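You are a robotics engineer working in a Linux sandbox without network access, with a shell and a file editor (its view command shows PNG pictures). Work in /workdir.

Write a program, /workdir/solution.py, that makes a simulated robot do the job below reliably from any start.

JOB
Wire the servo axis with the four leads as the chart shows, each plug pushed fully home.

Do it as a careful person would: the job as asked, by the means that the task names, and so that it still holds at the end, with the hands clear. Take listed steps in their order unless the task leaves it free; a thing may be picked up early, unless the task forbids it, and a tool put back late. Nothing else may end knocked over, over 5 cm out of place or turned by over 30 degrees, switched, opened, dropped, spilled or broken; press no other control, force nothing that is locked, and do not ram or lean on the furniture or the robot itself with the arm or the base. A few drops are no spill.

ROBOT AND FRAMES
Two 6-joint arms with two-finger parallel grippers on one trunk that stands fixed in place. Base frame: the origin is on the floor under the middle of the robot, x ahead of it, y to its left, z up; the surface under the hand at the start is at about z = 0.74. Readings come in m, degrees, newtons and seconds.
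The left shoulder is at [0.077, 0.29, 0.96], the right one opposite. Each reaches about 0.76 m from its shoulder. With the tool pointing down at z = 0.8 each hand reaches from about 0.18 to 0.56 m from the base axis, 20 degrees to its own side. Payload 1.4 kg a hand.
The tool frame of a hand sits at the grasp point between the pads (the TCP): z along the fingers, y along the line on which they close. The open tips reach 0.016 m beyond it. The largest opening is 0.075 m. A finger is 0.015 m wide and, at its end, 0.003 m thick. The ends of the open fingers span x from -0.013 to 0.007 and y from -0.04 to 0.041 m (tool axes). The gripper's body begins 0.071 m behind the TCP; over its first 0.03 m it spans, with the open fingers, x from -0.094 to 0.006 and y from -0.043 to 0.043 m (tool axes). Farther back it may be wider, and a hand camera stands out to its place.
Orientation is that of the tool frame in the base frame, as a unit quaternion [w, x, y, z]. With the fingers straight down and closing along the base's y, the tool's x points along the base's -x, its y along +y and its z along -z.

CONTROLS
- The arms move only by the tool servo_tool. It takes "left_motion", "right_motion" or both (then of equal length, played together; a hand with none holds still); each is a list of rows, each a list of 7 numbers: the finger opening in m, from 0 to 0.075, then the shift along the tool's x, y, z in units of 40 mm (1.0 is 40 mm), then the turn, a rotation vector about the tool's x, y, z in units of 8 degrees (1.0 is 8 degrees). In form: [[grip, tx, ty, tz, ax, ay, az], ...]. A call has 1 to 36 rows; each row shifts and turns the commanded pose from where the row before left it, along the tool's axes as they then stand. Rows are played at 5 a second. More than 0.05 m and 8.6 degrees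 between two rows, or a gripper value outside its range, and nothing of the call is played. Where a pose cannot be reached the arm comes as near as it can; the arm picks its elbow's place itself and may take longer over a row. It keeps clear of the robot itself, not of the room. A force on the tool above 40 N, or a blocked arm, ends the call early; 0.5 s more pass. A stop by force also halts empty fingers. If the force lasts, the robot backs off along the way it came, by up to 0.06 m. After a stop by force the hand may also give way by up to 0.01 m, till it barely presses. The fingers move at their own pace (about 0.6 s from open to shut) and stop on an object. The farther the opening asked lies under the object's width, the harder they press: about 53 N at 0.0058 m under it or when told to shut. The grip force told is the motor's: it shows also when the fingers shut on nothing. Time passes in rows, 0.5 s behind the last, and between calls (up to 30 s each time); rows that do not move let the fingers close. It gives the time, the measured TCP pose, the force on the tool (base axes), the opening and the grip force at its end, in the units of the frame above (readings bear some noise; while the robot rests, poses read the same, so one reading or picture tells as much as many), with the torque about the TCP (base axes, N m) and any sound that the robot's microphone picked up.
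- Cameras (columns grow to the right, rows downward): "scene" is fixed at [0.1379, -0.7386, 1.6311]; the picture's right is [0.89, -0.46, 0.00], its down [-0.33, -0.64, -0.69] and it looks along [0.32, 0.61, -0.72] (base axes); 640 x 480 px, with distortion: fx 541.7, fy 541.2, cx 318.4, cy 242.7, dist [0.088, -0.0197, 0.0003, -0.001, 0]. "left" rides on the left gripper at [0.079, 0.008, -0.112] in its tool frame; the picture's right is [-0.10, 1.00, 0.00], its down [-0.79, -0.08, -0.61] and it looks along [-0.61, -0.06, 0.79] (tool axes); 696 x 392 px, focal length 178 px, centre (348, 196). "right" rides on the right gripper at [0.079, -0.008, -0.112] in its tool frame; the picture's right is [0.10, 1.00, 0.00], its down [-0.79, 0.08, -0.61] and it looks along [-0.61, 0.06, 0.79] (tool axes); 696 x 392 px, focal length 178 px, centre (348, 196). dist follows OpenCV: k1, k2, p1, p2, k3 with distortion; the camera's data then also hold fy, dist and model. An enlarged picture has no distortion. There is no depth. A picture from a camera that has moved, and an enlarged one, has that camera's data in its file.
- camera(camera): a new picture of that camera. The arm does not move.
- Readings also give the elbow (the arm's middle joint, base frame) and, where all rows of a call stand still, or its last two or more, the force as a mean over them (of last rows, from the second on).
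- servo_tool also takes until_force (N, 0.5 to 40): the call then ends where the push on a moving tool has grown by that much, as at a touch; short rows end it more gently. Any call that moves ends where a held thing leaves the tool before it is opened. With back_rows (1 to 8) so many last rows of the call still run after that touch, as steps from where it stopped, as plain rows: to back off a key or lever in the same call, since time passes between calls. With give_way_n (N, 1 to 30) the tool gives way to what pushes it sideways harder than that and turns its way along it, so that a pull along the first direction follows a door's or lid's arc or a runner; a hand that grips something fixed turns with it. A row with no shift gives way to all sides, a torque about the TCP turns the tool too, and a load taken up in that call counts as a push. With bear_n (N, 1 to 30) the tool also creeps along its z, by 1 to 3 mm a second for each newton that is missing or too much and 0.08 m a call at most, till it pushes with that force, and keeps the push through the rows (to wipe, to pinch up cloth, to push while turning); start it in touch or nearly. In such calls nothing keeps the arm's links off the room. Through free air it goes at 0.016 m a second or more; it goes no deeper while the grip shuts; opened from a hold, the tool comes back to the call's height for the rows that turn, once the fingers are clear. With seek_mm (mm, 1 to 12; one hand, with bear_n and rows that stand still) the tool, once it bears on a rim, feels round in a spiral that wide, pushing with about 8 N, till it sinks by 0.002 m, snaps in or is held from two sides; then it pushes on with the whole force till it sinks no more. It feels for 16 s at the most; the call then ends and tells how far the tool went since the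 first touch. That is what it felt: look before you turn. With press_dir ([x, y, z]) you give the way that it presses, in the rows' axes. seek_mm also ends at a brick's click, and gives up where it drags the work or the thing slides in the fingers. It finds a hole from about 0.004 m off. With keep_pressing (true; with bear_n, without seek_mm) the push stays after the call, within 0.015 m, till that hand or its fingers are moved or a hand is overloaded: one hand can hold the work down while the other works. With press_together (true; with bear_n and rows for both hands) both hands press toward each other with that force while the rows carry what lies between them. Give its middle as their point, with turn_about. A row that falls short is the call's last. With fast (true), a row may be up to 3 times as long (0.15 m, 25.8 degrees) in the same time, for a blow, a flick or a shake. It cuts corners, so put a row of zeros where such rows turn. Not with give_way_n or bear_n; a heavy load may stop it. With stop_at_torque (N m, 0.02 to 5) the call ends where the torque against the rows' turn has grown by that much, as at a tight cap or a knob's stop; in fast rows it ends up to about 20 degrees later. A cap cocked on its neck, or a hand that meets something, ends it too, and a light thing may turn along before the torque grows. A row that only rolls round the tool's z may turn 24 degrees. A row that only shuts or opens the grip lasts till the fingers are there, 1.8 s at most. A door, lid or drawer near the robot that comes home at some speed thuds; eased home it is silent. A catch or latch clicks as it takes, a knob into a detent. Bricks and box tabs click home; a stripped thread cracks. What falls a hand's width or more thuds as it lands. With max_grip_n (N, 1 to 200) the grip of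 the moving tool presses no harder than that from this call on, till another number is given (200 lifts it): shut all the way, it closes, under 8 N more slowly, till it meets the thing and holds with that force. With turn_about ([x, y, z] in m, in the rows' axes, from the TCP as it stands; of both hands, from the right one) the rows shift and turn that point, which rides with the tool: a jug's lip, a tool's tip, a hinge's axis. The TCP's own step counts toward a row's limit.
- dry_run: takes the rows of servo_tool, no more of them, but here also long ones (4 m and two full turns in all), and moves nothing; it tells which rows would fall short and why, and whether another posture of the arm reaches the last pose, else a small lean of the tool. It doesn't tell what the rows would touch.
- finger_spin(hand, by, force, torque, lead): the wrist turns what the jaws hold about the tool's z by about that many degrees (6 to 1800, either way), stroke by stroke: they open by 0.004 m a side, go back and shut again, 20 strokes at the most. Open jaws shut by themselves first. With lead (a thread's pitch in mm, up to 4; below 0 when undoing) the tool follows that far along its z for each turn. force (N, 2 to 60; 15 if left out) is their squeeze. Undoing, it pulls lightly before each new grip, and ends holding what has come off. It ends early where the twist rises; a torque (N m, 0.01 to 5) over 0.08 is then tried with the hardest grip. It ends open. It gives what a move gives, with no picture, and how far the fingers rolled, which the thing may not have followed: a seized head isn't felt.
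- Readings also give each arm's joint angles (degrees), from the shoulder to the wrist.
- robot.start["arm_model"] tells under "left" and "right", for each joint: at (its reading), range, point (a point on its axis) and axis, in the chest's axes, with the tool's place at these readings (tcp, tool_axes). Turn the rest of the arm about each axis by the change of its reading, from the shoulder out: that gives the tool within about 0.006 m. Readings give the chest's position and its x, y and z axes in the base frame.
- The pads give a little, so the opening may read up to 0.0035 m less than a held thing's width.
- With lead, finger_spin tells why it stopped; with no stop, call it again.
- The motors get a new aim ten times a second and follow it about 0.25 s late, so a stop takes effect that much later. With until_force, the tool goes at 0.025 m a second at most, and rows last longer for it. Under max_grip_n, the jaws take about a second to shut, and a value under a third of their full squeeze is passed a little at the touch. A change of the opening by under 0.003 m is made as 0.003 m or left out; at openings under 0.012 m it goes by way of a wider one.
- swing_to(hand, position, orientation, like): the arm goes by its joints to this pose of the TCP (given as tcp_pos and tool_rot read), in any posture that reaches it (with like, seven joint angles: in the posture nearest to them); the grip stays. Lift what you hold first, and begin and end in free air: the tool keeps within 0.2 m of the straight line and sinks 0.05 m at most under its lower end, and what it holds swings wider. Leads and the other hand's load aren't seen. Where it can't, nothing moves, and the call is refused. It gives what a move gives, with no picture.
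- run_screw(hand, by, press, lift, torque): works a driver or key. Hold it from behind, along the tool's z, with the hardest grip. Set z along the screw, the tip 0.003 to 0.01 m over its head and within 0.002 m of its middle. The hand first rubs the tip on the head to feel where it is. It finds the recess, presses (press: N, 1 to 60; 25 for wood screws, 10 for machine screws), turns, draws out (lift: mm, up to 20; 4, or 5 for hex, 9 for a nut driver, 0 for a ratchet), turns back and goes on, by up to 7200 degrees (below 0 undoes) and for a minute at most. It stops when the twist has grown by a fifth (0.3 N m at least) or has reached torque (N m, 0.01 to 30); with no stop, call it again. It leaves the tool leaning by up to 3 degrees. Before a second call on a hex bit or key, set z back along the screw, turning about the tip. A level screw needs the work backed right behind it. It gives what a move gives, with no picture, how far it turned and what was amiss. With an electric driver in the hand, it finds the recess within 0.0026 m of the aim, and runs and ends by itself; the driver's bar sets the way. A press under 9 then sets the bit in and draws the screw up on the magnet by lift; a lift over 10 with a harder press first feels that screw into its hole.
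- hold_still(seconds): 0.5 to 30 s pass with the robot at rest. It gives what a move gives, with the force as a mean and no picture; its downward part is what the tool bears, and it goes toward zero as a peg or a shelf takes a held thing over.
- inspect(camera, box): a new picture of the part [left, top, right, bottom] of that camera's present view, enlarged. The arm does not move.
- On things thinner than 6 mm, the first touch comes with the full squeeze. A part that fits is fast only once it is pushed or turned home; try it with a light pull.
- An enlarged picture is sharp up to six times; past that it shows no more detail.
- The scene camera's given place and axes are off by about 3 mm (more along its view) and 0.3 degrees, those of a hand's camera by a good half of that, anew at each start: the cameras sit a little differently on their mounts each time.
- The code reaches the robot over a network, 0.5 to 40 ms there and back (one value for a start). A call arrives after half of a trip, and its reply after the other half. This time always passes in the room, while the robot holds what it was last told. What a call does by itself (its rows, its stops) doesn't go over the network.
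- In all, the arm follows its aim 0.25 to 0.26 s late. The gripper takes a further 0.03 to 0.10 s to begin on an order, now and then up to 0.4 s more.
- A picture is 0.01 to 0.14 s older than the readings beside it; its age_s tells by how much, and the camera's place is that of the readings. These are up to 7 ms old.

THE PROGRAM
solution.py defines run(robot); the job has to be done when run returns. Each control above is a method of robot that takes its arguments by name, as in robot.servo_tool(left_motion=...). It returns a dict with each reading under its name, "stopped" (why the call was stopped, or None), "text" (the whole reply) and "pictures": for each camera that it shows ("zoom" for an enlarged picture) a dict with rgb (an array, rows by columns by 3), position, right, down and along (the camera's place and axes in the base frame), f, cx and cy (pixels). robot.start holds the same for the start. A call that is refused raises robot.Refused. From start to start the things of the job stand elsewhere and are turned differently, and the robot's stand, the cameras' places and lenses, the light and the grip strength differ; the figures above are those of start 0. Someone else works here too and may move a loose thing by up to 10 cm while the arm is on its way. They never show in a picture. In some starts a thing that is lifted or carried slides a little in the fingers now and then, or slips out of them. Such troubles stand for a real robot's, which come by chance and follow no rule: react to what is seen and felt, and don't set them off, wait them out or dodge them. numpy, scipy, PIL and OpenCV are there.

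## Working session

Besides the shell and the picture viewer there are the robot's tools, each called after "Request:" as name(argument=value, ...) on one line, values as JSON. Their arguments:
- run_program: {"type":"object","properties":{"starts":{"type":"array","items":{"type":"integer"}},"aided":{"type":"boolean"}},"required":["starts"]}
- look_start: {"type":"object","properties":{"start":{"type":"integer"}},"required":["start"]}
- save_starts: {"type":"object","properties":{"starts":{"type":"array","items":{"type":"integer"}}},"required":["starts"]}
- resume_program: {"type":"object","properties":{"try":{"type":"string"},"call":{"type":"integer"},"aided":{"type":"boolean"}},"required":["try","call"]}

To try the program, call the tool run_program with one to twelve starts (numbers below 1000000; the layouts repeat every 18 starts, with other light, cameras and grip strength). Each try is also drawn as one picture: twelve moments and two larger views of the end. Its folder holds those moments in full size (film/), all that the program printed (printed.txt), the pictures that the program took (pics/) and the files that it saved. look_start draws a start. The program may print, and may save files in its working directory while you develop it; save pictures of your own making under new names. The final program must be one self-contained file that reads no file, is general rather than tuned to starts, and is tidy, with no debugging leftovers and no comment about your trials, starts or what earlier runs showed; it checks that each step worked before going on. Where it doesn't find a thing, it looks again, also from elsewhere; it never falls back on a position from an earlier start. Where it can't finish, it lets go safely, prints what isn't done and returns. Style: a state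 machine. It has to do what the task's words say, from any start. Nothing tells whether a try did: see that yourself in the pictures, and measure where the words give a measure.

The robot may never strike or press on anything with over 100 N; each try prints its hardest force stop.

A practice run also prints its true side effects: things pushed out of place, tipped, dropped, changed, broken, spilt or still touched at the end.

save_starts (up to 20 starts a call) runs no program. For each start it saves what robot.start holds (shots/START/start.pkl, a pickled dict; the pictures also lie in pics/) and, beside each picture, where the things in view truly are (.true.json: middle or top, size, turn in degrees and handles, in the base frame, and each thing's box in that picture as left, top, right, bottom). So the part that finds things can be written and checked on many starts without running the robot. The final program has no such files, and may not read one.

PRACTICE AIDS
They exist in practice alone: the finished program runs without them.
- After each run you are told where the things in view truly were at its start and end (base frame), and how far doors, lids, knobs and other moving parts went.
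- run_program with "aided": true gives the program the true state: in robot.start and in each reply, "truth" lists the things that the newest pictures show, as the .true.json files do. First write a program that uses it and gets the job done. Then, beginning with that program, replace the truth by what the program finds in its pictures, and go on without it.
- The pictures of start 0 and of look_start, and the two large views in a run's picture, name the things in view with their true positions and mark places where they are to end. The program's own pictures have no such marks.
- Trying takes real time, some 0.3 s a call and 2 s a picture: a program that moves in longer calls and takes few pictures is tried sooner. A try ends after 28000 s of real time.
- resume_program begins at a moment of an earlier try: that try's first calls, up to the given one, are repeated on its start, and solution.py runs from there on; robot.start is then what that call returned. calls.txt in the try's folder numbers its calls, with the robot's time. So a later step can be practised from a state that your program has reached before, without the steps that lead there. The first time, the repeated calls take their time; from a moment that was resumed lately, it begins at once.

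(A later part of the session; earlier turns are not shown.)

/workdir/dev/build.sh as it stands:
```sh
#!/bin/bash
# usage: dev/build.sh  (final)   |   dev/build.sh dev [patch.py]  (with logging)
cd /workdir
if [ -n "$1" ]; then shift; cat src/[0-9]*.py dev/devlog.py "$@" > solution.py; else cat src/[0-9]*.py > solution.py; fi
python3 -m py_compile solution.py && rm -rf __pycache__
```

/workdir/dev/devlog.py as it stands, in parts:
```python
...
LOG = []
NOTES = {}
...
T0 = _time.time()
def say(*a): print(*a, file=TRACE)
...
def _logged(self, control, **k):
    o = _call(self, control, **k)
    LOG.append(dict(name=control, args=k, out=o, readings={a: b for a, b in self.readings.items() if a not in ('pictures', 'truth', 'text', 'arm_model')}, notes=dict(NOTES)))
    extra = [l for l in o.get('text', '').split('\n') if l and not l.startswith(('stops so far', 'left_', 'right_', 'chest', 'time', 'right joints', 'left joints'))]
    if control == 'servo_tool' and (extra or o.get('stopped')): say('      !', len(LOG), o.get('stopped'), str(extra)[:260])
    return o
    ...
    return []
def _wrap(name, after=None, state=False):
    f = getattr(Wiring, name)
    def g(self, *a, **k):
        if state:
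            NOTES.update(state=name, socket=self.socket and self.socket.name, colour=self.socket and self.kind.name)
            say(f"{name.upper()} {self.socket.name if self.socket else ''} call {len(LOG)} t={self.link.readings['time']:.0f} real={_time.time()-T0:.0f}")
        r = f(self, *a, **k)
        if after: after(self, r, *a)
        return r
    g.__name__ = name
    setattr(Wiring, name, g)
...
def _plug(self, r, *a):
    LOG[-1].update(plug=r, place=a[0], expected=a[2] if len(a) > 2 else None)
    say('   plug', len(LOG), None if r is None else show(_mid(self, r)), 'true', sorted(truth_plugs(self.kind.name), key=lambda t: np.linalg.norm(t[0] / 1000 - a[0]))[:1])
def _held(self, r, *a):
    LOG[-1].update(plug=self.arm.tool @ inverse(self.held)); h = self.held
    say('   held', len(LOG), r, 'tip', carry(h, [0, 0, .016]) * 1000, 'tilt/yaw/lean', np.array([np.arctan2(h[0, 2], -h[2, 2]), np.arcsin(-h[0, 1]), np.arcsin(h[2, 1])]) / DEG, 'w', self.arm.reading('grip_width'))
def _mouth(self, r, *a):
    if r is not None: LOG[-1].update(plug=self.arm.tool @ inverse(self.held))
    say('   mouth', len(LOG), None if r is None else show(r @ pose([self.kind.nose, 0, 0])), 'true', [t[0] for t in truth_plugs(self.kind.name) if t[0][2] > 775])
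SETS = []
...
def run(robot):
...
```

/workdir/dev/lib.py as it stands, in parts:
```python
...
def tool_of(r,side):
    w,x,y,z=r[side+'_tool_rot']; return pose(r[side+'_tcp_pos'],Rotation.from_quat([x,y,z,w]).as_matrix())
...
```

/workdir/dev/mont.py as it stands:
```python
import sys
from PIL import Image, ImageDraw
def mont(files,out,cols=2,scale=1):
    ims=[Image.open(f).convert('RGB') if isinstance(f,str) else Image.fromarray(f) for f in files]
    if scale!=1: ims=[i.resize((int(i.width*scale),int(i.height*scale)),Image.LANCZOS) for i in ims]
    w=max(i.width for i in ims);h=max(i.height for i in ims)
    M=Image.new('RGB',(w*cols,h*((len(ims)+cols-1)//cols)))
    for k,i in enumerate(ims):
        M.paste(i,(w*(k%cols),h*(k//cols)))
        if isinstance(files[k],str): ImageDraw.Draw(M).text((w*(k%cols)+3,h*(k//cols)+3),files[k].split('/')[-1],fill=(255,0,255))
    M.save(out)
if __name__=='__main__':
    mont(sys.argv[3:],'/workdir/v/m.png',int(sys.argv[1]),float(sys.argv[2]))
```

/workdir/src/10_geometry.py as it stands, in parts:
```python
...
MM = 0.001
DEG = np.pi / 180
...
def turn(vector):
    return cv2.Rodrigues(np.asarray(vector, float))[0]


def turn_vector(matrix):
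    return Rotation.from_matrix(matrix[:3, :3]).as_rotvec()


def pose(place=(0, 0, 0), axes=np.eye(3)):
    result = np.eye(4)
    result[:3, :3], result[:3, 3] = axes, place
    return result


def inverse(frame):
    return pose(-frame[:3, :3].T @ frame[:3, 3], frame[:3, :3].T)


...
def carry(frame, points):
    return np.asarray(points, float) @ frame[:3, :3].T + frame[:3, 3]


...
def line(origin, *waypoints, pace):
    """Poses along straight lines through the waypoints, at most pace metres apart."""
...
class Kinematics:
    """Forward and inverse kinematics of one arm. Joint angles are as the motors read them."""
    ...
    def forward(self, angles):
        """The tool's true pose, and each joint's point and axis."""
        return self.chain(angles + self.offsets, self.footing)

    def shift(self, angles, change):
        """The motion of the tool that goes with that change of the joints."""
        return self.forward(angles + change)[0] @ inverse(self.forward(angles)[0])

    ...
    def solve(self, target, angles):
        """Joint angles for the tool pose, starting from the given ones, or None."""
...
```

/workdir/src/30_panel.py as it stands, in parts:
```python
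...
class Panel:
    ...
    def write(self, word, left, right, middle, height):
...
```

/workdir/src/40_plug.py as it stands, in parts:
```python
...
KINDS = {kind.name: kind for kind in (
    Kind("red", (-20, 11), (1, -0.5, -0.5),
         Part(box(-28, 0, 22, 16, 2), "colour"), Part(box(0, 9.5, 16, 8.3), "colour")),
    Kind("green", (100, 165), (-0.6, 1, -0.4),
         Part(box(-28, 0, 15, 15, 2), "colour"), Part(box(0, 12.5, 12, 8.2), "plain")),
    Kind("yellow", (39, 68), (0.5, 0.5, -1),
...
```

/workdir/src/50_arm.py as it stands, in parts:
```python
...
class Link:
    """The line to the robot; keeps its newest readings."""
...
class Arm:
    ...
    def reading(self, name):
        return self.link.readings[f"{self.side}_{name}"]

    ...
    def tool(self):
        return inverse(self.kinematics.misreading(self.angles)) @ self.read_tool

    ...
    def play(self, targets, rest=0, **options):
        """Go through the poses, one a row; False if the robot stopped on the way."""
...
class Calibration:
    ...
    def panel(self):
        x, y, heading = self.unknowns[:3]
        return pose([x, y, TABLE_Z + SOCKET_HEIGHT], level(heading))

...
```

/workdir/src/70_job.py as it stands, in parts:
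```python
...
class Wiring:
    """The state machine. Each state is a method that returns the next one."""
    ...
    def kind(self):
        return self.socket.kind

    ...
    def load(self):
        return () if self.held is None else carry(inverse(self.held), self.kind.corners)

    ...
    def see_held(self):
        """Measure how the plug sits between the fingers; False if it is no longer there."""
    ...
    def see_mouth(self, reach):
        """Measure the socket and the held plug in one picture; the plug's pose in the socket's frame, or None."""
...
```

```bash
cd /workdir; for r in runs/020_start10 runs/020_start0; do echo $r; grep -v "None \['stops so far: [0-9]*'\]" $r/trace.txt | awk '/^PUSH/{p=1; print prev} /^BACK_OFF|^RELEASE|^PUT/{p=0} p{print} {prev=$0}' | sed -e 's/; the commanded pose.*//' -e 's/ true .*//' -e 's/ real=.*//' -e 's/tilt.yaw.lean//' | tr '\n' '|' | sed -e 's/   */ /g' -e 's/| SETBACK/\n   SETBACK/g' -e 's/mouth [0-9]* //g' | cut -c1-420 ; echo; done | head -60
```

```text
runs/020_start10
 [-2.8 -0.6 0.1] [-0.1 -0.1 -0.1]|PUSH motor ENC call 67 t=107| press (8,) -0.1| [1.1 1.2 2.8] [ 0.4 0.2 -0. ]| press (20,) -2.2| [-1.1 0.8 1.6] [ 0.3 -0.1 0. ]
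   SETBACK not home| [-2.8 0.2 -0. ] [ 0.4 0.1 -0.2]|PUSH motor ENC call 89 t=127| press (8,) 0.3| [0.9 0.1 1. ] [ 0.2 0.2 -0.2]| press (20,) 5.6| held 97 True tip [-22.6 0.3 -1. ] [49.7 0.8 0. ] w 0.0248| [ 5.6 -0.4 0. ] [-0. -4.7 -0.5]| press (25,) 0.7| [ 6.4 -0.4 0.1] [-0. -5. -0.3]| ! 101 stopped in row 12 (right hand): the arm was blocked| press (28,) 0.2| [ 7. -0.3 0.5] [ 0. -5.8 -0.1]
   SETBACK not home| [-2.3 0.3 0. ] [-0. 0.1 -0.1]|PUSH motor ENC call 118 t=156| press (8,) 1.7| [ 1.2 2. -0.8] [-0.1 -0. -0.1]| press (20,) 0.9| [ 1.6 2.1 -0.2] [ 0.1 0.2 -0. ]| press (25,) 0.8| [ 2.4 0.5 -0.4] [0.1 0. 0.1]| press (28,) 3.0| [ 6.3 -0.7 0.1] [-0.3 0.3 -0.2]
   SETBACK not home| [-2.8 -0.5 0.4] [-0.1 -0.1 0. ]|PUSH motor ENC call 155 t=194| press (8,) 0.3| [-0.2 2.3 -0.5] [ 0.7 -0.6 -0. ]| press (20,) 0.2| [-0.2 2.4 -0.3] [ 0.9 -0.4 -0.2]
   SETBACK not home| [-2.8 -0.1 0.2] [-0. 0. 0.1]|PUSH motor ENC call 183 t=219| press (8,) -1.2| [ 0.3 -0.2 -0.2] [ 0.2 -0.2 -0.1]| press (20,) 0.7| [ 1.5 -1.3 0.7] [0.1 0.1 0.5]| press (25,) 3.8| [ 5.2 -0.7 1.5] [0.2 0.5 0.4]| press (28,) 0.9| [ 6.8 -0.7 1.7] [0. 0.5 0.1]
   SETBACK not home| [-2.1 -0.4 0.2] [0. 0.2 0.2]|PUSH drive ENC call 240 t=290| press (8,) -0.8| [-0.1 1. 2.4] [ 0.2 0.3 -0. ]| press (20,) -1.1| [-1.5 -0.1 1.1] [ 0.2 0.1 -0.3]
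   SETBACK not home| [-2.7 -0.2 -0.3] [-0. -0.1 -0. ]|PUSH drive ENC call 256 t=306| press (8,) 3.3| [1.8 2.7 1.2] [0.2 0.3 0. ]| press (20,) -0.1| [1.8 3.6 1.1] [0.6 0.5 0.2]| press (25,) -0.6| [1.8 3. 1. ] [0.3 0.4 0.1]| press (28,) 0.3| [1.4 2.7 0.5] [ 0.5 0.2 -0. ]
   SETBACK not home| [-3. 0.3 0.6] [0. 0. 0.2]|PUSH drive ENC call 292 t=343| press (8,) 0.3| [1.4 2.1 4.1] [-0. 0.7 0.4]| press (20,) -1.5| [0.3 1.9 3.3] [0.1 0.2 0.4]
   SETBACK not home| [-3. -0.9 -0.5] [-0.1 -0.2 -0. ]|PUSH drive ENC call 328 t=375| press (8,) -0.3| [-1.1 1. 1.4] [ 0.3 -0.2 0. ]| press (20,) -0.9| [-2.2 1.5 0.6] [ 0.5 -0.3 0.2]
   SETBACK not home| [-2.8 -0.4 0.6] [-0.1 0.2 -0.1]|PUSH motor MOTOR call 373 t=430| press (8,) 1.3| [-0.6 -0. 0.6] [ 0. -0.4 0. ]| press (20,) 3.9| held 381 True tip [-26.9 0.2 -0.3] [45.4 0.3 0.1] w 0.0185| [10.2 0. 1.9] [-0.4 0.7 -0.4]| press (25,) 0.2| [10.4 -0. 1.8] [-0.2 0.4 -0.6]| ! 385 stopped in row 11 (right hand): the arm was blocked| press (28,) -0.3| [10. -0.1 3.3] [-0.1 -0.1 -0.4]
   SETBACK not home| [-3. 0.2 -0.2] [ 0.3 -0.1 0.1]|PUSH motor MOTOR call 404 t=460| press (8,) -0.3| [-1.7 -0.7 -3.3] [ 0.2 -0.9 0.1]| press (20,) -0.0| [-1.8 -1.5 -3.4] [-0.1 -0.8 -0. ]
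   SETBACK not home| [-3. 0.2 -0.5] [ 0.2 -0.1 -0. ]|PUSH motor MOTOR call 421 t=476| press (8,) 1.5| [ 2. -0.2 1.9] [-0. 0.4 0.1]| press (20,) 2.8| [ 4.5 -0.3 3.7] [0.1 0.8 0.1]| press (25,) 0.2| held 432 True tip [-20.2 0.6 -1.9] [53.5 1. -0. ] w 0.0182| [ 3.7 -1.2 1.8] [-0.3 -3.2 -0.2]| press (28,) 0.4| [ 4. -1.3 1.8] [-0.3 -3.3 -0.3]
   SETBACK not home| [-3.5 -1.4 -0.1] [-0.3 -0.4 -0.2]|PUSH controller NET call 569 t=683| press (8,) 0.5| [ 0.9 0.2 -0.4] [-0.1 0.6 0.1]| press (20,) -0.3| [ 0.5 0.8 -1.2] [-0.2 0.4 0.2]
   SETBACK not home| [-2.2 -0.4 -0.6] [-0.4 -0.5 0. ]|PUSH controller NET call 591 t=702| press (8,) 1.2| held 596 True tip [-19.4 -0.5 -0.4] [46.6 -0. -0.2] w 0.0136| [ 1.9 -0.7 0.6] [-0.8 -0. -0. ]| press (20,) 2.7| [5.3 0.1 0.7] [-0.5 0. 0.1]| press (25,) 2.6| held 603 False tip [-19.4 -0.5 -0.4] [46.6 -0. -0.2] w 0.0136| None
   SETBACK mouth lost| [-2.9 -0.3 -0.2] [-0.2 -0.4 -0.1]|PUSH supply OUT call 679 t=833| press (8,) -0.7| [ 0.2 -0.3 -0.1] [-0.6 0. 0. ]| press (20,) 3.4| [4. 0.3 0.5] [-0.5 0. -0.3]| press (25,) 2.7| [6.7 0.4 1.7] [-0.3 0.5 0. ]| ! 690 stopped in row 11 (left hand): the arm was blocked| press (28,) -1.0| held 693 True tip [-17.9 -0.6 -1.4] [49.6 -0.4 -0.1] w 0.021| [5.3 0.1 0. ] [-1. -5. -0.2]
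   SETBACK not home| [-3.7 -0. -0.6] [ 0.1 -0.2 0. ]|PUSH supply OUT call 707 t=862| press (8,) -0.1| [ 0.6 -0.7 1.7] [-0.4 0. -0. ]| press (20,) 0.7| [1.3 0.2 0.7] [-0.3 0.2 0.2]| press (25,) 0.6| [2. 0.2 0.8] [-0.2 0. 0. ]| press (28,) 3.2| held 721 False tip [-17.8 -0.6 -1.4] [50. -0.3 -0.2] w 0.021| None
   SETBACK mouth lost| [-3.1 0.5 0.2] [-0.1 0. 0.2]|PUSH supply OUT call 727 t=886| press (8,) 1.4| [ 2.6 -1.9 -0. ] [-0.7 0.2 0.1]| press (20,) 2.2| [ 5.1 -0.8 1. ] [-0.4 0.7 -0.1]| press (25,) 0.7| [ 6.1 -0.2 1.7] [-0.3 0.7 0.1]| press (28,) 2.3| [ 8.7 -0. 3.9] [0.1 1.1 0.4]
   SETBACK not home| [-3.2 0.4 -0.2] [ 0.1 -0.2 0.1]|PUSH supply OUT call 752 t=914| press (8,) 0.5| [ 2.6 -0.1 3.1] [0.2 0.3 0.2]| press (20,) 2.9| [ 5.7 -0. 3.1] [0.2 0.4 0.1]| press (25,) 0.3| [6.3 0. 3.1] [0.1 0.4 0.1]| press (28,) 0.4| [6.5 0. 3.2] [0. 0.5 0.1]
   SETBACK not home| [-3.5 -0.4 -0.3] [-0.3 0.2 0. ]|PUSH supply OUT call 779 t=944| press (8,) -1.0| [-0.5 -1.4 -1.6] [-0.4 0. 0.3]| press (20,) 0.9| [ 0.4 -2.1 0.5] [-0.4 0.4 0.2]
   SETBACK not home| [-2.8 0.2 -0.1] [ 0.3 -0. -0. ]|PUSH drive 24 V call 829 t=1008| press (8,) -1.0| [ 0.2 -0.5 1.7] [-0.1 0.1 -0.2]| press (20,) 0.3| [ 0.9 -0.5 2.2] [-0.2 0.3 -0.2]| press (25,) 0.4| [ 1.7 -1.3 3.3] [-0.2 -0.1 -0.1]| press (28,) -0.9| [ 0.9 -0.9 2.7] [-0.1 0.3 -0.3]
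   SETBACK not home| [-3.6 -0. -0.6] [-0.1 -0.1 -0. ]|PUSH drive 24 V call 856 t=1038| press (8,) 1.0| [ 1.4 -1.2 2.3] [-0.2 0.3 -0.2]| press (20,) 0.4| [ 2.2 -1.3 2.2] [-0.4 -0.2 -0.1]| press (25,) -1.3| [1. 0.7 0.2] [-0.5 -0.2 0.1]| press (28,) 6.3| [8. 0.1 5. ] [ 0.1 0.3 -0. ]
   SETBACK not home| [7.9 0.6 2.4] [ 0.7 0.5 -2.4]|PUSH drive 24 V call 878 t=1061| press (8,) -2.1| [-12.9 1.1 0.6] [-0.2 -1.7 0.5]| press (20,) 0.5| [-12.6 -0. -1.1] [-0.3 -1.6 0.4]
   SETBACK not home| [-2.8 -0.2 -0.3] [ 0.1 0.2 -0.1]|PUSH drive 24 V call 896 t=1079| press (8,) 2.0| [1.9 0.4 0.4] [0.1 0.3 0.1]| press (20,) 6.4| [8.7 0.1 2.6] [ 0.4 0.7 -0.1]| press (25,) 1.5| [10.2 0.1 2.6] [ 0.3 0.5 -0.1]| press (28,) 0.7| [11.3 0.1 2.6] [ 0.3 0.6 -0. ]
   SETBACK not home|

runs/020_start0
 [-3.2 0.3 -0.1] [ 0.1 -0.4 -0.1]|PUSH motor ENC call 64 t=100| press (8,) 0.9| [0. 1.2 1.6] [ 0.1 -0.1 0.2]| press (20,) 2.4| [2.8 0.1 0.8] [-0.1 -0.1 -0.1]| press (25,) 3.5| [6.1 0.2 1.3] [-0.3 0.2 -0.3]| ! 75 stopped in row 11 (right hand): the arm was blocked| press (28,) -0.7| held 78 True tip [-27.7 -0.1 -1. ] [44. -0.8 0.4] w 0.0249| [ 8.6 0.2 -0.2] [-0.2 -2.8 0.3]| [-2.8 -0.4 -0.2] [-0. 0.1 -0. ]|PUSH drive M
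   SETBACK not home| [-3.1 -1.7 -0.4] [-0.2 -0.1 -0.2]|PUSH drive MOTOR call 263 t=354| press (8,) 0.4| [1.9 0. 1.9] [-0.2 -0.1 -0.3]| press (20,) 2.4| [ 4.5 -0. 4.1] [-0.2 0.5 -0.1]| press (25,) 0.5| [ 6.2 -0. 4.1] [-0.2 0.8 0. ]| press (28,) 0.1| [6.3 0. 4.3] [-0.1 0.6 -0. ]
   SETBACK not home| [-3.2 0.5 0. ] [-0.1 0. 0. ]|PUSH drive MOTOR call 286 t=380| press (8,) 2.1| [1.5 0.8 2.8] [0.3 0.3 0.1]| press (20,) 2.7| [4.6 0.7 3.3] [0.2 0.8 0.3]| press (25,) 0.3| [4.9 0.7 3.5] [0.4 0.6 0.1]| press (28,) 0.8| [5.6 0.8 3.4] [ 0.4 0.6 -0.1]
   SETBACK not home| [-3.8 0.1 -0.3] [ 0.2 -0.1 -0.1]|PUSH drive MOTOR call 323 t=418| press (8,) -0.9| [-2.2 0.7 -1.8] [ 0.5 -0.5 -0.2]| press (20,) -0.4| [-1.2 0.7 0.1] [ 0. -0.1 -0.2]
   SETBACK not home| [-2.9 0.4 0.3] [0.2 0.2 0.1]|PUSH drive MOTOR call 344 t=437| press (8,) -0.2| [-1.3 1.3 -0.1] [ 0.5 -0.1 -0. ]| press (20,) -0.0| [-1.3 0.7 -1.1] [ 0.7 -0.7 -0.5]
   SETBACK not home|
```

```bash
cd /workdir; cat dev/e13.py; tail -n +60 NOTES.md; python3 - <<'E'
import pickle
L=pickle.load(open('runs/020_start0/log.pkl','rb'))
for i in (70,71,72,73,74,75):
    e=L['log'][i]
    print(i+1,e['name'],{k:v for k,v in e['out'].items() if k not in('pictures','truth','text') and not k.startswith(('left','chest'))})
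print(L['log'][74]['out']['text'])
E
```

```text
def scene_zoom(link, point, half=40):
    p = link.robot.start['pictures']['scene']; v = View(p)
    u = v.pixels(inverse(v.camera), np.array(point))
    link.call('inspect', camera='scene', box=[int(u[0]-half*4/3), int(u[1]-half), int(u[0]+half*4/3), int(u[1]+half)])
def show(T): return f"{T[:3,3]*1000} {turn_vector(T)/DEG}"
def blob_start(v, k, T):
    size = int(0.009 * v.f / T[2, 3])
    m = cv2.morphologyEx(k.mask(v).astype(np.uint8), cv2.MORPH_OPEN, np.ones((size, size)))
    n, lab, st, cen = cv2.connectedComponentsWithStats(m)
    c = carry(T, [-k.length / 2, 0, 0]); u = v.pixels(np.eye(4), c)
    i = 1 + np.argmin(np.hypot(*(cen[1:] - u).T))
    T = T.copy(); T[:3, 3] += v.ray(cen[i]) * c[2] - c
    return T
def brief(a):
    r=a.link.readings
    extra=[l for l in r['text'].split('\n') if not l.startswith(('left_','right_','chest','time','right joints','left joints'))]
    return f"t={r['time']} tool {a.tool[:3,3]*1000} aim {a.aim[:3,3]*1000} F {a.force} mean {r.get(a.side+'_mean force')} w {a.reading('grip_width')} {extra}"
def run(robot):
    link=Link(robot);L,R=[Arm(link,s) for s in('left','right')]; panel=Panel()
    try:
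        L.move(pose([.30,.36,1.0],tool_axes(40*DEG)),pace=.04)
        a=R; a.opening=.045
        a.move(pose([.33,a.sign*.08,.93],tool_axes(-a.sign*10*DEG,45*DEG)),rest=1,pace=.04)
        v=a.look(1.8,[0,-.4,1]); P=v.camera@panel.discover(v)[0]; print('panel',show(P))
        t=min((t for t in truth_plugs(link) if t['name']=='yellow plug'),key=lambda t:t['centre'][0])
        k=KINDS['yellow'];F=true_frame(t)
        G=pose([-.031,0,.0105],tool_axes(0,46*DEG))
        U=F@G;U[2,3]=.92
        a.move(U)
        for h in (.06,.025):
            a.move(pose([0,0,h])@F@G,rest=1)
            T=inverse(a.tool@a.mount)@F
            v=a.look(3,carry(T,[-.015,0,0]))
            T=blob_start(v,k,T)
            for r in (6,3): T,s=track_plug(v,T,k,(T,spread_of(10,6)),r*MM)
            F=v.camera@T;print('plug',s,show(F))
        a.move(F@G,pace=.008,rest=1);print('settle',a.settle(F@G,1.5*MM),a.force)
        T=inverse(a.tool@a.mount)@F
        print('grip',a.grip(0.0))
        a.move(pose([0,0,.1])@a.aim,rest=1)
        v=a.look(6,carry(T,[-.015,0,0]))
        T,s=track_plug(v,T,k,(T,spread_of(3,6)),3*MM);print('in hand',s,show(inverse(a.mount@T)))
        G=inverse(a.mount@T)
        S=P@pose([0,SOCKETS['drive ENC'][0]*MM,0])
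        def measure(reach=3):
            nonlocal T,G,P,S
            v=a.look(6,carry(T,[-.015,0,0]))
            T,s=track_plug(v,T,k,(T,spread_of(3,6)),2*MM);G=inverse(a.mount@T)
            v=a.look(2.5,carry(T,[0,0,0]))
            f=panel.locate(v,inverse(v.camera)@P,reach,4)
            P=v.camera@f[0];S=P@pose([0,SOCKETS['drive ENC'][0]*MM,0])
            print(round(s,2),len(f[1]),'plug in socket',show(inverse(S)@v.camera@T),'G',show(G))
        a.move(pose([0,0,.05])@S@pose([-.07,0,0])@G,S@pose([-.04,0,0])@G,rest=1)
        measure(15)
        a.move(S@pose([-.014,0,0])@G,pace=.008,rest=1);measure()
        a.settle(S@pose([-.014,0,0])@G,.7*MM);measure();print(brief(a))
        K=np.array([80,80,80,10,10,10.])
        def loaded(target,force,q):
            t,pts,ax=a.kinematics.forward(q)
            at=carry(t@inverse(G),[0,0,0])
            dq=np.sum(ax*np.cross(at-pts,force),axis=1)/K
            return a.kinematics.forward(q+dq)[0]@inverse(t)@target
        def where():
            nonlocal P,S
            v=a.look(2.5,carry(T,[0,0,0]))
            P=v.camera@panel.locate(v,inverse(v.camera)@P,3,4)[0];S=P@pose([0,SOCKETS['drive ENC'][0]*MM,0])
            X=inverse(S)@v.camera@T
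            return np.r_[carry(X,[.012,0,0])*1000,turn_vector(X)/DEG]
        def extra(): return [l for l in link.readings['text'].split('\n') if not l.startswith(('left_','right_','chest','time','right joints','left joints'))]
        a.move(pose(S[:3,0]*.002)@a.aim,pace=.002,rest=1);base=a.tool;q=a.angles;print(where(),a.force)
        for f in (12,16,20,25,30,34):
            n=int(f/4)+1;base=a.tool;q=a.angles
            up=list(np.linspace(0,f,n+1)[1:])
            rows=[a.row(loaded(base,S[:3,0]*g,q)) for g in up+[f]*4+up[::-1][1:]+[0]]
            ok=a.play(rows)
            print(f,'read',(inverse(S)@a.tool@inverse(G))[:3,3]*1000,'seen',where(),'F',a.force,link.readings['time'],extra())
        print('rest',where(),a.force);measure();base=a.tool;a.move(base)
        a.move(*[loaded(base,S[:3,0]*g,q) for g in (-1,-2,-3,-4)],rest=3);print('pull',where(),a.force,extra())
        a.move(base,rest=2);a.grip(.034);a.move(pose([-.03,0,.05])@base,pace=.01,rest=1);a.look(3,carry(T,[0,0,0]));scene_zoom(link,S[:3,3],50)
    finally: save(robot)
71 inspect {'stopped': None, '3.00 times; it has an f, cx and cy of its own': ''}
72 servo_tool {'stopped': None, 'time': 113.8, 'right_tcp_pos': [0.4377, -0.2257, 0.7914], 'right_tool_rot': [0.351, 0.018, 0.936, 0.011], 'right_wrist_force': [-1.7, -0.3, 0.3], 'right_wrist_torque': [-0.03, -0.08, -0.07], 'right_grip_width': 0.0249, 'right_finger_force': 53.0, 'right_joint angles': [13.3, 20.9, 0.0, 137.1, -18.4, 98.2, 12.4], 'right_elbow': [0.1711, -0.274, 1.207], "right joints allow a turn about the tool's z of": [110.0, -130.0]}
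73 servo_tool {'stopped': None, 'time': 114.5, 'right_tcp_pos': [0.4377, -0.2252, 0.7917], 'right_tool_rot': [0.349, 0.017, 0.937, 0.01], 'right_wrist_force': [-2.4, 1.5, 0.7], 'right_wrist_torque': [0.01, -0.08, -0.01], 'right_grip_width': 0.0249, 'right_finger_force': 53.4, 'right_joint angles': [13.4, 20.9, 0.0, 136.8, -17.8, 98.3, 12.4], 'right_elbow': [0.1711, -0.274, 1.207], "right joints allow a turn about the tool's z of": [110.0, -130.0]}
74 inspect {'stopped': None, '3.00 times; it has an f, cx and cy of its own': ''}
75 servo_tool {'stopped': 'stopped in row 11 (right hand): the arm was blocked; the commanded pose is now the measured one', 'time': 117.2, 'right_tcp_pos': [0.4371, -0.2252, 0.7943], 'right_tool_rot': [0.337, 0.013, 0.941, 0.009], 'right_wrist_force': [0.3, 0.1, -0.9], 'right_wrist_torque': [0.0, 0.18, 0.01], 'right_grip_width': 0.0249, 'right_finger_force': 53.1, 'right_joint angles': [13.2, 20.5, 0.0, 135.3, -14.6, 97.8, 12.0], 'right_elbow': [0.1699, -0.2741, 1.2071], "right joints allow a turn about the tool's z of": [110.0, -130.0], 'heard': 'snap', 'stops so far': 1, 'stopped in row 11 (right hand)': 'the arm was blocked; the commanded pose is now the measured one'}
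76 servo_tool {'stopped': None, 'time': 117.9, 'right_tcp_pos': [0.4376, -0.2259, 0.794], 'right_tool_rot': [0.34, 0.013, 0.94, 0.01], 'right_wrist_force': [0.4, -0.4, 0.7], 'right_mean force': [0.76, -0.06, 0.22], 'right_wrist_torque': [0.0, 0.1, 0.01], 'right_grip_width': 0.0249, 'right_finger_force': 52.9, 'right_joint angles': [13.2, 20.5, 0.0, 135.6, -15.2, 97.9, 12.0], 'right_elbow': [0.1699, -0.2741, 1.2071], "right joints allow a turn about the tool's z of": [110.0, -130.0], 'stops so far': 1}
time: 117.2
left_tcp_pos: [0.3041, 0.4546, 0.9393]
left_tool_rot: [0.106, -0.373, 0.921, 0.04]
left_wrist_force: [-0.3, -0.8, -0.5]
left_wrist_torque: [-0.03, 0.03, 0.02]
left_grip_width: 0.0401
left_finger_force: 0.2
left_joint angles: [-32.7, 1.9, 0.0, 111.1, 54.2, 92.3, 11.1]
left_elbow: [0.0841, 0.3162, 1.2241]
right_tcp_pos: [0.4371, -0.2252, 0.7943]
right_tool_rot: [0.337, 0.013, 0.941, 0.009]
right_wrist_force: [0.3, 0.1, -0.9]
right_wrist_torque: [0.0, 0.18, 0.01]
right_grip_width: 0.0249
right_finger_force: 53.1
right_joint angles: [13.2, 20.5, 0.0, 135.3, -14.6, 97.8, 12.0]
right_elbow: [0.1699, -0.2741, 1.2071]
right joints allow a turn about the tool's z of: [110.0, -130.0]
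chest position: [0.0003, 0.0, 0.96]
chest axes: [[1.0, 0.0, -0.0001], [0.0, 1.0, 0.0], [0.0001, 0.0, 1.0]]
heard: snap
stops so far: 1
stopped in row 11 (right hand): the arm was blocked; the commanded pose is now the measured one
```

```bash
cd /workdir
cat > dev/t_fric.py <<'E'
from lib import *
import sys
def series(d, side):
    L=pickle.load(open(d+'/log.pkl','rb')); start=L['start']
    kin=Kinematics(start['arm_model'][side],pose(start['chest position'],np.array(start['chest axes']).T))
    def ang(r): return np.radians(r[side+'_joint angles'])[kin.used]
    def exact(T,q):
        for _ in range(20):
            t,p,a=kin.forward(q); e=np.r_[T[:3,3]-t[:3,3],turn_vector(T[:3,:3]@t[:3,:3].T)]
            q=q+np.linalg.solve(np.c_[np.cross(a,t[:3,3]-p),a].T,e)
        return q
    cmd=tool_of(start,side); qc=ang(start); out=[]
    for i,e in enumerate(L['log']):
        if e['name']!='servo_tool' or side+'_motion' not in e['args']: continue
        r=e['out']; path=[]
        for row in e['args'][side+'_motion']:
            cmd=cmd@pose(.04*np.array(row[1:4]),turn(8*DEG*np.array(row[4:]))); qc=exact(cmd,qc); path.append(qc)
        q=ang(r); bad=bool(r['stopped']) or 'out of reach' in r['text']
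        if bad: cmd=tool_of(r,side); qc=q
        t,p,a=kin.forward(q); J=np.c_[np.cross(a,t[:3,3]-p),a].T
        out.append(dict(i=i+1,q=q,qx=exact(tool_of(r,side),q),path=np.array(path),bad=bad,state=e['notes'].get('state'),tau=J.T@np.r_[r[side+'_wrist_force'],r[side+'_wrist_torque']],fk=(t[:3,3]-r[side+'_tcp_pos'])*1000))
    return kin,out
if __name__=='__main__':
    kin,S=series(sys.argv[1],sys.argv[2]); a,b=int(sys.argv[3]),int(sys.argv[4])
    for p,s in zip(S,S[1:]):
        if a<=s['i']<=b: print(s['i'],s['state'][:5],len(s['path']),'dcmd',(s['path'][-1]-p['path'][-1])/DEG,'dq',(s['qx']-p['qx'])/DEG,'lag',(s['path'][-1]-s['qx'])/DEG)
E
cd dev; python3 t_fric.py ../runs/020_start10 right 40 92
```

```text
41 reach 6 dcmd [ 0.19  7.75 -1.03 -3.45 -0.02  1.47] dq [ 0.34  7.25 -0.88 -3.34  0.36  1.45] lag [ 0.05  0.38  0.39 -0.28  0.02  0.33]
42 reach 2 dcmd [-0.1   0.44 -0.14 -0.04 -0.36  0.06] dq [ 0.07  0.75 -0.08  0.    0.05  0.44] lag [-0.12  0.07  0.33 -0.32 -0.4  -0.05]
43 reach 2 dcmd [-0.12 -0.21 -0.04 -0.02 -0.29 -0.26] dq [-0.19  0.01 -0.09  0.04 -0.37 -0.2 ] lag [-0.05 -0.15  0.38 -0.38 -0.32 -0.11]
44 reach 2 dcmd [ 0.01 -0.22  0.02 -0.05 -0.03 -0.12] dq [ 0.05 -0.04  0.02  0.03  0.03 -0.04] lag [-0.09 -0.34  0.38 -0.46 -0.38 -0.19]
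45 grip 3 dcmd [-0.  0. -0. -0.  0. -0.] dq [-0.09 -0.13 -0.04  0.06 -0.21 -0.13] lag [-0.01 -0.2   0.43 -0.52 -0.18 -0.06]
46 grip 5 dcmd [-0.05 -7.58 -1.6   9.12  0.   -0.07] dq [-0.03 -7.28 -1.37  8.83 -0.02  0.04] lag [-0.02 -0.5   0.2  -0.22 -0.16 -0.18]
48 draw_ 9 dcmd [ 6.74 -7.72  0.65 12.94 -1.01  9.31] dq [ 6.78 -7.68  0.33 13.19 -0.91  9.37] lag [-0.06 -0.54  0.52 -0.47 -0.25 -0.23]
49 carry 21 dcmd [  7.01   0.03  21.04 -70.18 -26.83 -80.85] dq [  7.05  -0.58  21.36 -70.45 -26.74 -81.29] lag [-0.1   0.08  0.19 -0.2  -0.34  0.2 ]
52 align 4 dcmd [-2.04  2.92 -4.73  1.89 -2.06 -1.72] dq [-1.85  2.66 -4.11  1.43 -1.62 -1.37] lag [-0.29  0.34 -0.43  0.26 -0.79 -0.14]
53 align 2 dcmd [-0.12  0.18 -0.43  0.33 -0.31 -0.24] dq [-0.24  0.2  -0.73  0.81 -0.69 -0.19] lag [-0.17  0.32 -0.13 -0.22 -0.41 -0.2 ]
54 align 2 dcmd [ 0.04  0.04  0.08 -0.24  0.17 -0.11] dq [ 0.03  0.02  0.01 -0.04 -0.02 -0.08] lag [-0.16  0.35 -0.06 -0.43 -0.22 -0.22]
55 align 2 dcmd [ 0.02  0.03  0.07 -0.22  0.18 -0.05] dq [-0.06  0.33 -0.2  -0.14 -0.04 -0.04] lag [-0.09  0.05  0.21 -0.51 -0.01 -0.23]
56 align 2 dcmd [ 0.06 -0.2   0.22 -0.13  0.21 -0.02] dq [-0.   -0.11  0.2  -0.55  0.18 -0.02] lag [-0.03 -0.05  0.22 -0.09  0.02 -0.23]
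58 align 2 dcmd [-0.05 -0.17  0.16  0.13  0.09  0.01] dq [ 0.04  0.    0.22 -0.    0.32 -0.29] lag [-0.12 -0.22  0.16  0.04 -0.21  0.07]
59 align 2 dcmd [-0.07 -0.17  0.    0.13 -0.14  0.21] dq [-0.21 -0.04  0.06 -0.06 -0.47 -0.04] lag [ 0.02 -0.34  0.1   0.23  0.12  0.32]
60 align 2 dcmd [ 0.07 -0.14 -0.04  0.17  0.2   0.24] dq [ 0.01 -0.05 -0.13  0.52  0.17  0.13] lag [ 0.08 -0.44  0.2  -0.13  0.15  0.43]
61 align 2 dcmd [ 0.06 -0.1   0.05 -0.19  0.07  0.15] dq [ 0.2  -0.13  0.15 -0.18  0.33  0.42] lag [-0.06 -0.41  0.1  -0.14 -0.11  0.16]
63 align 2 dcmd [ 0.05 -0.01 -0.1   0.06 -0.17 -0.15] dq [ 0.01 -0.01  0.02 -0.01  0.    0.01] lag [-0.02 -0.4  -0.02 -0.07 -0.29  0.01]
64 align 2 dcmd [ 0.04  0.   -0.11  0.07 -0.17 -0.15] dq [-0.1   0.02 -0.07  0.05 -0.5  -0.16] lag [ 0.12 -0.41 -0.06 -0.05  0.04  0.03]
65 align 2 dcmd [ 0.11 -0.01 -0.06  0.03  0.17 -0.03] dq [ 0.19 -0.   -0.35  0.5   0.43  0.06] lag [ 0.04 -0.41  0.23 -0.52 -0.22 -0.06]
66 align 2 dcmd [-0.02 -0.    0.19 -0.32 -0.13 -0.07] dq [-0.06 -0.    0.01 -0.02 -0.04 -0.05] lag [ 0.07 -0.41  0.41 -0.81 -0.31 -0.09]
68 push 4 dcmd [-0.29  0.55 -0.9   0.3  -0.19 -0.22] dq [-0.18  0.02 -0.7   0.21 -0.1  -0.22] lag [-0.03  0.12  0.2  -0.72 -0.41 -0.09]
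69 push 10 dcmd [ 0. -0.  0.  0.  0.  0.] dq [-0.09  0.02  0.08 -0.15 -0.3  -0.36] lag [ 0.06  0.1   0.12 -0.57 -0.11  0.27]
70 push 1 dcmd [ 0.  0.  0. -0.  0.  0.] dq [-0.05 -0.04  0.04 -0.06 -0.17 -0.11] lag [ 0.11  0.14  0.08 -0.51  0.06  0.39]
72 push 16 dcmd [-0.  0.  0. -0. -0. -0.] dq [ 0.07 -0.08  0.17  0.34  0.12  0.34] lag [ 0.04  0.21 -0.09 -0.85 -0.06  0.05]
73 push 1 dcmd [ 0.  0.  0. -0.  0.  0.] dq [ 0.11  0.03 -0.02  0.01  0.07  0.09] lag [-0.07  0.18 -0.07 -0.86 -0.13 -0.04]
75 back_ 4 dcmd [ 1.34 -2.49  4.02 -1.25  0.9   1.04] dq [ 1.08 -2.31  3.6  -1.17  0.69  0.71] lag [ 0.19  0.    0.34 -0.94  0.07  0.28]
78 align 3 dcmd [-1.06  2.11 -2.77  0.46 -1.08 -0.79] dq [-0.78  1.77 -2.48  0.14 -0.72 -0.6 ] lag [-0.09  0.34  0.05 -0.61 -0.29  0.09]
79 align 2 dcmd [-0.27  0.37 -0.29  0.29 -0.35 -0.19] dq [-0.16  0.42  0.1  -0.55 -0.1  -0.12] lag [-0.2   0.3  -0.34  0.23 -0.53  0.02]
81 align 2 dcmd [-0.25 -0.02 -0.31  0.64 -0.23 -0.05] dq [-0.37  0.08 -0.68  1.01 -0.46 -0.01] lag [-0.09  0.19  0.04 -0.14 -0.31 -0.02]
82 align 2 dcmd [ 0.   -0.08  0.18 -0.07  0.09 -0.04] dq [-0.03 -0.01  0.02 -0.02 -0.02 -0.03] lag [-0.06  0.12  0.19 -0.19 -0.19 -0.04]
83 align 2 dcmd [ 0.03 -0.08  0.16 -0.05  0.1  -0.02] dq [ 0.11 -0.03  0.21  0.02  0.24  0.05] lag [-0.14  0.07  0.15 -0.27 -0.33 -0.11]
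84 align 2 dcmd [-0.05 -0.05  0.02 -0.07 -0.07 -0.06] dq [-0.04  0.   -0.   -0.01 -0.03 -0.03] lag [-0.15  0.02  0.16 -0.32 -0.37 -0.14]
86 align 2 dcmd [ 0.01 -0.03 -0.02 -0.06  0.05 -0.05] dq [0. 0. 0. 0. 0. 0.] lag [-0.14 -0.02  0.14 -0.38 -0.32 -0.19]
87 align 2 dcmd [ 0.01 -0.03 -0.02 -0.06  0.05 -0.05] dq [0. 0. 0. 0. 0. 0.] lag [-0.13 -0.05  0.13 -0.44 -0.27 -0.24]
88 align 2 dcmd [ 0.01 -0.03 -0.02 -0.06  0.05 -0.05] dq [-0.03  0.01 -0.   -0.28 -0.12 -0.52] lag [-0.09 -0.09  0.11 -0.22 -0.1   0.23]
90 push 3 dcmd [-0.28  0.55 -0.91  0.31 -0.19 -0.22] dq [-0.22  0.02 -0.42  0.1  -0.07 -0.24] lag [-0.15  0.44 -0.38 -0.01 -0.22  0.26]
91 push 10 dcmd [ 0. -0.  0.  0.  0.  0.] dq [ 0.27 -0.   -0.28  0.33  0.14  0.1 ] lag [-0.42  0.44 -0.1  -0.34 -0.36  0.15]
92 push 1 dcmd [-0.02  0.04 -0.07  0.02 -0.01 -0.02] dq [-0.22  0.33 -0.03 -0.2  -0.03 -0.07] lag [-0.23  0.15 -0.14 -0.12 -0.34  0.2 ]
```

```bash
cd /workdir; ls runs/020_start10; sed -n '1,4p;88,91p' runs/020_start10/calls.txt | cut -c1-150; wc -l runs/020_start10/calls.txt; ls runs; du -sh runs; df -h /workdir | tail -1
```

```text
calls.txt
film
film.png
log.pkl
pics
printed.txt
solution.py
trace.txt
1 3.8 s servo_tool
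2 7.8 s servo_tool
3 9.5 s servo_tool
4 14.4 s servo_tool
88 127.2 s servo_tool
89 127.2 s inspect
90 128.4 s servo_tool
91 131.0 s servo_tool
913 runs/020_start10/calls.txt
002_start11
003_start11
004_start11
005_start1
006_start0
006_start1
006_start2
006_start3
006_start4
006_start5
006_start6
006_start7
006_start8
007_start10
007_start11
007_start12
007_start13
007_start14
007_start15
007_start16
007_start17
007_start9
008_start0
009_start0
010_start0
011_start0
012_start0
013_start0
013_start4
013_start9
014_start0
015_start0
016_start0
017_start0
017_start13
017_start4
017_start9
018_start0
018_start4
018_start9
019_start0
019_start1
020_start0
020_start10
835M	runs
/dev/vda        252G  2.3G   79G   3% /
```

```bash
cd /workdir; python3 - <<'E'
s=open('dev/devlog.py').read()
s=s.replace("def _wrap(name, after=None, state=False):","""import io
SNAPS = {}
BASE = [0]
class _P(pickle.Pickler):
    def persistent_id(self, o):
        if isinstance(o, Link): return ('link',)
        if isinstance(o, Panel): return ('panel',)
        if isinstance(o, Kind): return ('kind', o.name)
        if isinstance(o, type) and globals().get(o.__name__) is o and o.__module__ == Link.__module__: return ('class', o.__name__)
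        if isinstance(o, np.ndarray) and o.size > 100000: return ('none',)
def freeze(w):
    f = io.BytesIO(); _P(f).dump(w.__dict__); return f.getvalue()
def thaw(blob, robot):
    link = Link(robot)
    class U(pickle.Unpickler):
        def persistent_load(self, p):
            return {'link': lambda: link, 'panel': Panel, 'kind': lambda: KINDS[p[1]], 'class': lambda: globals()[p[1]], 'none': lambda: None}[p[0]]()
    w = Wiring.__new__(Wiring); w.__dict__.update(U(io.BytesIO(blob)).load())
    for k, v in globals().get('FRESH', {}).items(): w.__dict__.setdefault(k, v)
    return w
def snap(w, name):
    SNAPS[N()] = (name, freeze(w), {a: b for a, b in w.link.readings.items() if a not in ('pictures', 'truth', 'arm_model')})
    pickle.dump(SNAPS, open('snaps.pkl', 'wb'))
def N(): return BASE[0] + len(LOG)
def _wrap(name, after=None, state=False):""")
s=s.replace("            NOTES.update(state=name,","            snap(self, name)\n            NOTES.update(state=name,")
s=s.replace("call {len(LOG)}","call {N()}").replace("'      !', len(LOG)","'      !', N()").replace("plug', len(LOG)","plug', N()").replace("held', len(LOG)","held', N()").replace("mouth', len(LOG)","mouth', N()")
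s=s[:s.index("def run(robot):")]+'''def run(robot):
    if 'RESUME' in globals():
        name, blob, readings = pickle.load(open(f'/workdir/runs/{RESUME[0]}/snaps.pkl', 'rb'))[RESUME[1]]
        w = thaw(blob, robot); BASE[0] = RESUME[1]; name = RESUME[2] if len(RESUME) > 2 else name
        if 'left_tcp_pos' not in robot.start: w.link.readings = readings
        drift = np.abs(np.subtract(readings[w.arm.side + '_tcp_pos'], w.arm.reading('tcp_pos'))).max()
        say('resumed', name, 'drift', drift)
    else:
        w, name = Wiring(robot), 'survey'
    try:
        state = getattr(w, name)
        while state:
            state = state()
    except Exception:
        say(traceback.format_exc()); print(traceback.format_exc()[-600:])
    finally:
        print(f"done {sum(s.done for s in w.sockets)} real {_time.time()-T0:.0f}s setbacks {len(SETS)}")
        for e in LOG:
            for p in (e['out'].get('pictures') or {}).values(): p['rgb'] = None
        pickle.dump(dict(start=robot.start, log=LOG, panel=w.panel, base=BASE[0]), open('log.pkl', 'wb'))
'''
open('dev/devlog.py','w').write(s)
E
cat > dev/x1.py <<'E'
# stop at the first alignment of a chosen colour; then measure repeatability of approaches in free air
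COLOUR={0:'yellow',10:'red',1:'green',2:'orange'}
_choose=Wiring.choose
def choose(self):
    c=PICK(self)
    self.sockets=[s for s in self.sockets if s.kind.name==c]
    return _choose(self)
def PICK(self):
    y=self.panel[1,3]
    return 'red' if abs(y+.0286)<.004 else 'yellow'
Wiring.choose=choose
def align(self):
    snap(self,'align'); say('ALIGN call',N())
    arm,nose=self.arm,self.kind.nose
    self.see_held(); self.see_mouth(15)
    axis=self.mouth[:3,0]
    target=self.mouth@pose([-nose-.008,0,0])@self.held
    def nosepos(): return carry(inverse(self.mouth)@arm.tool@inverse(self.held),[nose+.008,0,0])*1000
    kin=arm.kinematics
    for speed,exc,back in ((.003,0,.015),(.003,1.2,.015),(.005,1.2,.02),(.002,1.2,.012)):
        res=[]
        for k,(dy,dz) in enumerate(((0,0),(0,0),(0,0),(1,0),(0,1),(-1,-1),(0,0))):
            t=pose(self.mouth[:3,:3]@np.array([0,dy,dz])*MM)@target
            q1=kin.solve(t,arm.posture);q0=kin.solve(pose(-axis*back)@t,q1)
            n=int(round(back/speed))
            poses=[]
            for i in range(n+1):
                s=1-i/n
                e=max(0,(s*back-.004)/(back-.004))
                poses.append(kin.shift(q1,-np.sign(q1-q0)*exc*DEG*e)@pose(-axis*back*s)@t)
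            arm.play(line(arm.aim,poses[0],pace=.012)+poses)
            res.append(nosepos()-[0,dy,dz])
        say('speed',speed,'exc',exc,'dq',(q1-q0)/DEG); say(np.array(res).T)
    return None
Wiring.align=align
E
dev/build.sh dev dev/x1.py
```

```text
(no output)
```

Request:
run_program(starts=[0,10], aided=true)

```text
start 0: the program ran to its end; ended at 150 s after 77 calls; force stops 0; side effects: rig yellow lead a is still touched; picture: runs/021_start0/film.png
truly, at the start (base frame, m): red power lead middle [0.58, 0.233, 0.754]; green network lead middle [0.396, 0.279, 0.743]; green plug middle [0.375, 0.391, 0.747], turned -13.0 degrees; green plug middle [0.463, 0.371, 0.747], turned -13.0 degrees; yellow encoder lead middle [0.437, -0.272, 0.744]; yellow plug middle [0.4, -0.351, 0.747], turned 171.0 degrees; yellow plug middle [0.468, -0.384, 0.747], turned 171.0 degrees; orange motor lead middle [0.659, -0.407, 0.745]; orange plug middle [0.601, -0.471, 0.75], turned 143.0 degrees; orange plug middle [0.673, -0.525, 0.75], turned 143.0 degrees
truly, at the end (base frame, m): red power lead middle [0.58, 0.233, 0.754]; green network lead middle [0.396, 0.279, 0.743]; green plug middle [0.375, 0.391, 0.747], turned -13.0 degrees; green plug middle [0.463, 0.371, 0.747], turned -13.0 degrees; yellow encoder lead middle [0.363, -0.219, 0.76]; yellow plug middle [0.447, -0.225, 0.786], turned -90.0 degrees; yellow plug middle [0.449, -0.272, 0.747], turned -149.0 degrees; orange motor lead middle [0.659, -0.407, 0.745]; orange plug middle [0.601, -0.471, 0.75], turned 143.0 degrees; orange plug middle [0.673, -0.525, 0.75], turned 143.0 degrees; wiring chart middle [0.761, -0.155, 0.873], turned -90.0 degrees
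done 0 real 160s setbacks 0

start 10: the program ran to its end; ended at 159 s after 79 calls; force stops 0; side effects: rig red lead a is still touched; picture: runs/021_start10/film.png
truly, at the start (base frame, m): red power lead middle [0.5, 0.399, 0.744]; red plug middle [0.512, 0.51, 0.748], turned -30.0 degrees; red plug middle [0.59, 0.465, 0.748], turned -30.0 degrees; green network lead middle [0.317, 0.257, 0.743]; green plug middle [0.292, 0.367, 0.747], turned -10.0 degrees; green plug middle [0.38, 0.351, 0.747], turned -10.0 degrees; yellow encoder lead middle [0.416, -0.233, 0.743]; yellow plug middle [0.393, -0.342, 0.747], turned -168.0 degrees; yellow plug middle [0.481, -0.324, 0.747], turned -168.0 degrees; orange motor lead middle [0.54, -0.354, 0.745]; orange plug middle [0.515, -0.467, 0.75], turned -166.0 degrees; orange plug middle [0.603, -0.445, 0.75], turned -166.0 degrees
truly, at the end (base frame, m): red power lead middle [0.358, 0.218, 0.754]; red plug middle [0.446, 0.243, 0.783], turned -90.0 degrees; red plug middle [0.422, 0.289, 0.748], turned -26.0 degrees; green network lead middle [0.317, 0.257, 0.743]; green plug middle [0.292, 0.367, 0.747], turned -10.0 degrees; green plug middle [0.38, 0.351, 0.747], turned -10.0 degrees; yellow encoder lead middle [0.416, -0.233, 0.743]; yellow plug middle [0.393, -0.342, 0.747], turned -168.0 degrees; yellow plug middle [0.481, -0.324, 0.747], turned -168.0 degrees; orange motor lead middle [0.54, -0.354, 0.745]; orange plug middle [0.515, -0.467, 0.75], turned -166.0 degrees; orange plug middle [0.603, -0.445, 0.75], turned -166.0 degrees; wiring chart middle [0.772, 0.103, 0.873], turned -102.0 degrees
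done 0 real 167s setbacks 0
```

```bash
cd /workdir; for r in runs/021_start0 runs/021_start10; do sed -n '/^ALIGN/,$p' $r/trace.txt | cut -c1-200; done
```

```text
ALIGN call 47
   held 48 True tip [-24.6   0.5  -1.3] tilt/yaw/lean [45.1  0.8  0. ] w 0.0251
   mouth 49 [-25.3   3.2   1.1] [ 1.3 -0.1  0. ] true [array([ 428., -223.,  786.])]
speed 0.003 exc 0 dq [-0.7  2.1 -3.5  1.2 -0.5 -0.5]
[[-1.1 -0.7  1.6  0.9 -0.7  1.4  0.6]
 [ 0.2 -0.4 -0.   1.  -1.3 -2.  -2.5]
 [ 0.5 -0.3 -0.3  0.  -0.1 -0.2 -0.1]]
speed 0.003 exc 1.2 dq [-0.7  2.1 -3.5  1.2 -0.5 -0.5]
[[ 0.4 -0.6  1.   0.6  1.2  1.5  0.6]
 [-0.2 -0.9 -3.1 -1.1 -2.  -2.4 -2.2]
 [-0.3 -0.7  0.8  1.1 -0.1 -0.4  0.8]]
speed 0.005 exc 1.2 dq [-1.1  2.9 -4.6  1.6 -0.7 -0.8]
[[-0.   0.7  1.1  0.9  0.6  1.6  1.3]
 [-3.1 -2.2 -1.7 -2.1 -2.  -1.6 -0.4]
 [ 0.8 -0.  -0.7 -0.  -1.  -0.8  0.5]]
speed 0.002 exc 1.2 dq [-0.6  1.7 -2.8  1.  -0.4 -0.4]
[[ 2.3  0.7  1.5  1.2  3.   1.8  2.2]
 [-1.8 -2.1 -0.7 -1.5 -0.7 -0.2 -1.3]
 [-0.3 -0.4 -0.6 -0.8  0.5 -0.   0.9]]
ALIGN call 49
   held 50 True tip [-18.2  -0.6  -2. ] tilt/yaw/lean [45.5 -0.5  0.4] w 0.021
   mouth 51 [-27.5   0.1  -0.1] [-0.3 -0.3 -0.4] true [array([428., 242., 785.])]
speed 0.003 exc 0 dq [-0.6  2.1 -3.5  1.3 -0.4 -0.4]
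[[-1.5 -1.6 -2.9 -2.5 -1.9 -2.1 -2.2]
 [-0.4  0.2 -0.   0.1  0.7 -0.6  0.4]
 [-1.7 -0.7 -2.1 -1.2 -1.8 -2.5 -1.8]]
speed 0.003 exc 1.2 dq [-0.6  2.1 -3.5  1.3 -0.4 -0.4]
[[-2.7 -2.9 -2.  -2.1 -2.7 -2.6 -2.8]
 [ 1.1  0.   1.1  0.7  0.8  0.5  1.8]
 [-2.  -2.3 -1.4 -1.7 -1.6 -1.5 -1.9]]
speed 0.005 exc 1.2 dq [-0.9  2.9 -4.7  1.7 -0.6 -0.6]
[[-2.  -2.1 -2.6 -2.3 -2.1 -2.2 -1.4]
 [ 0.9  1.8  1.   1.   0.8  1.8  1.3]
 [-0.7 -2.6 -1.7 -0.7 -1.  -1.5 -1.2]]
speed 0.002 exc 1.2 dq [-0.5  1.7 -2.8  1.  -0.3 -0.4]
[[-3.1 -1.8 -2.2 -2.3 -1.9 -2.  -2.2]
 [ 0.8  2.3  0.8  1.7  1.8  1.6  0.1]
 [-1.6 -1.6 -2.3 -2.2 -2.1 -2.1 -1.9]]
```

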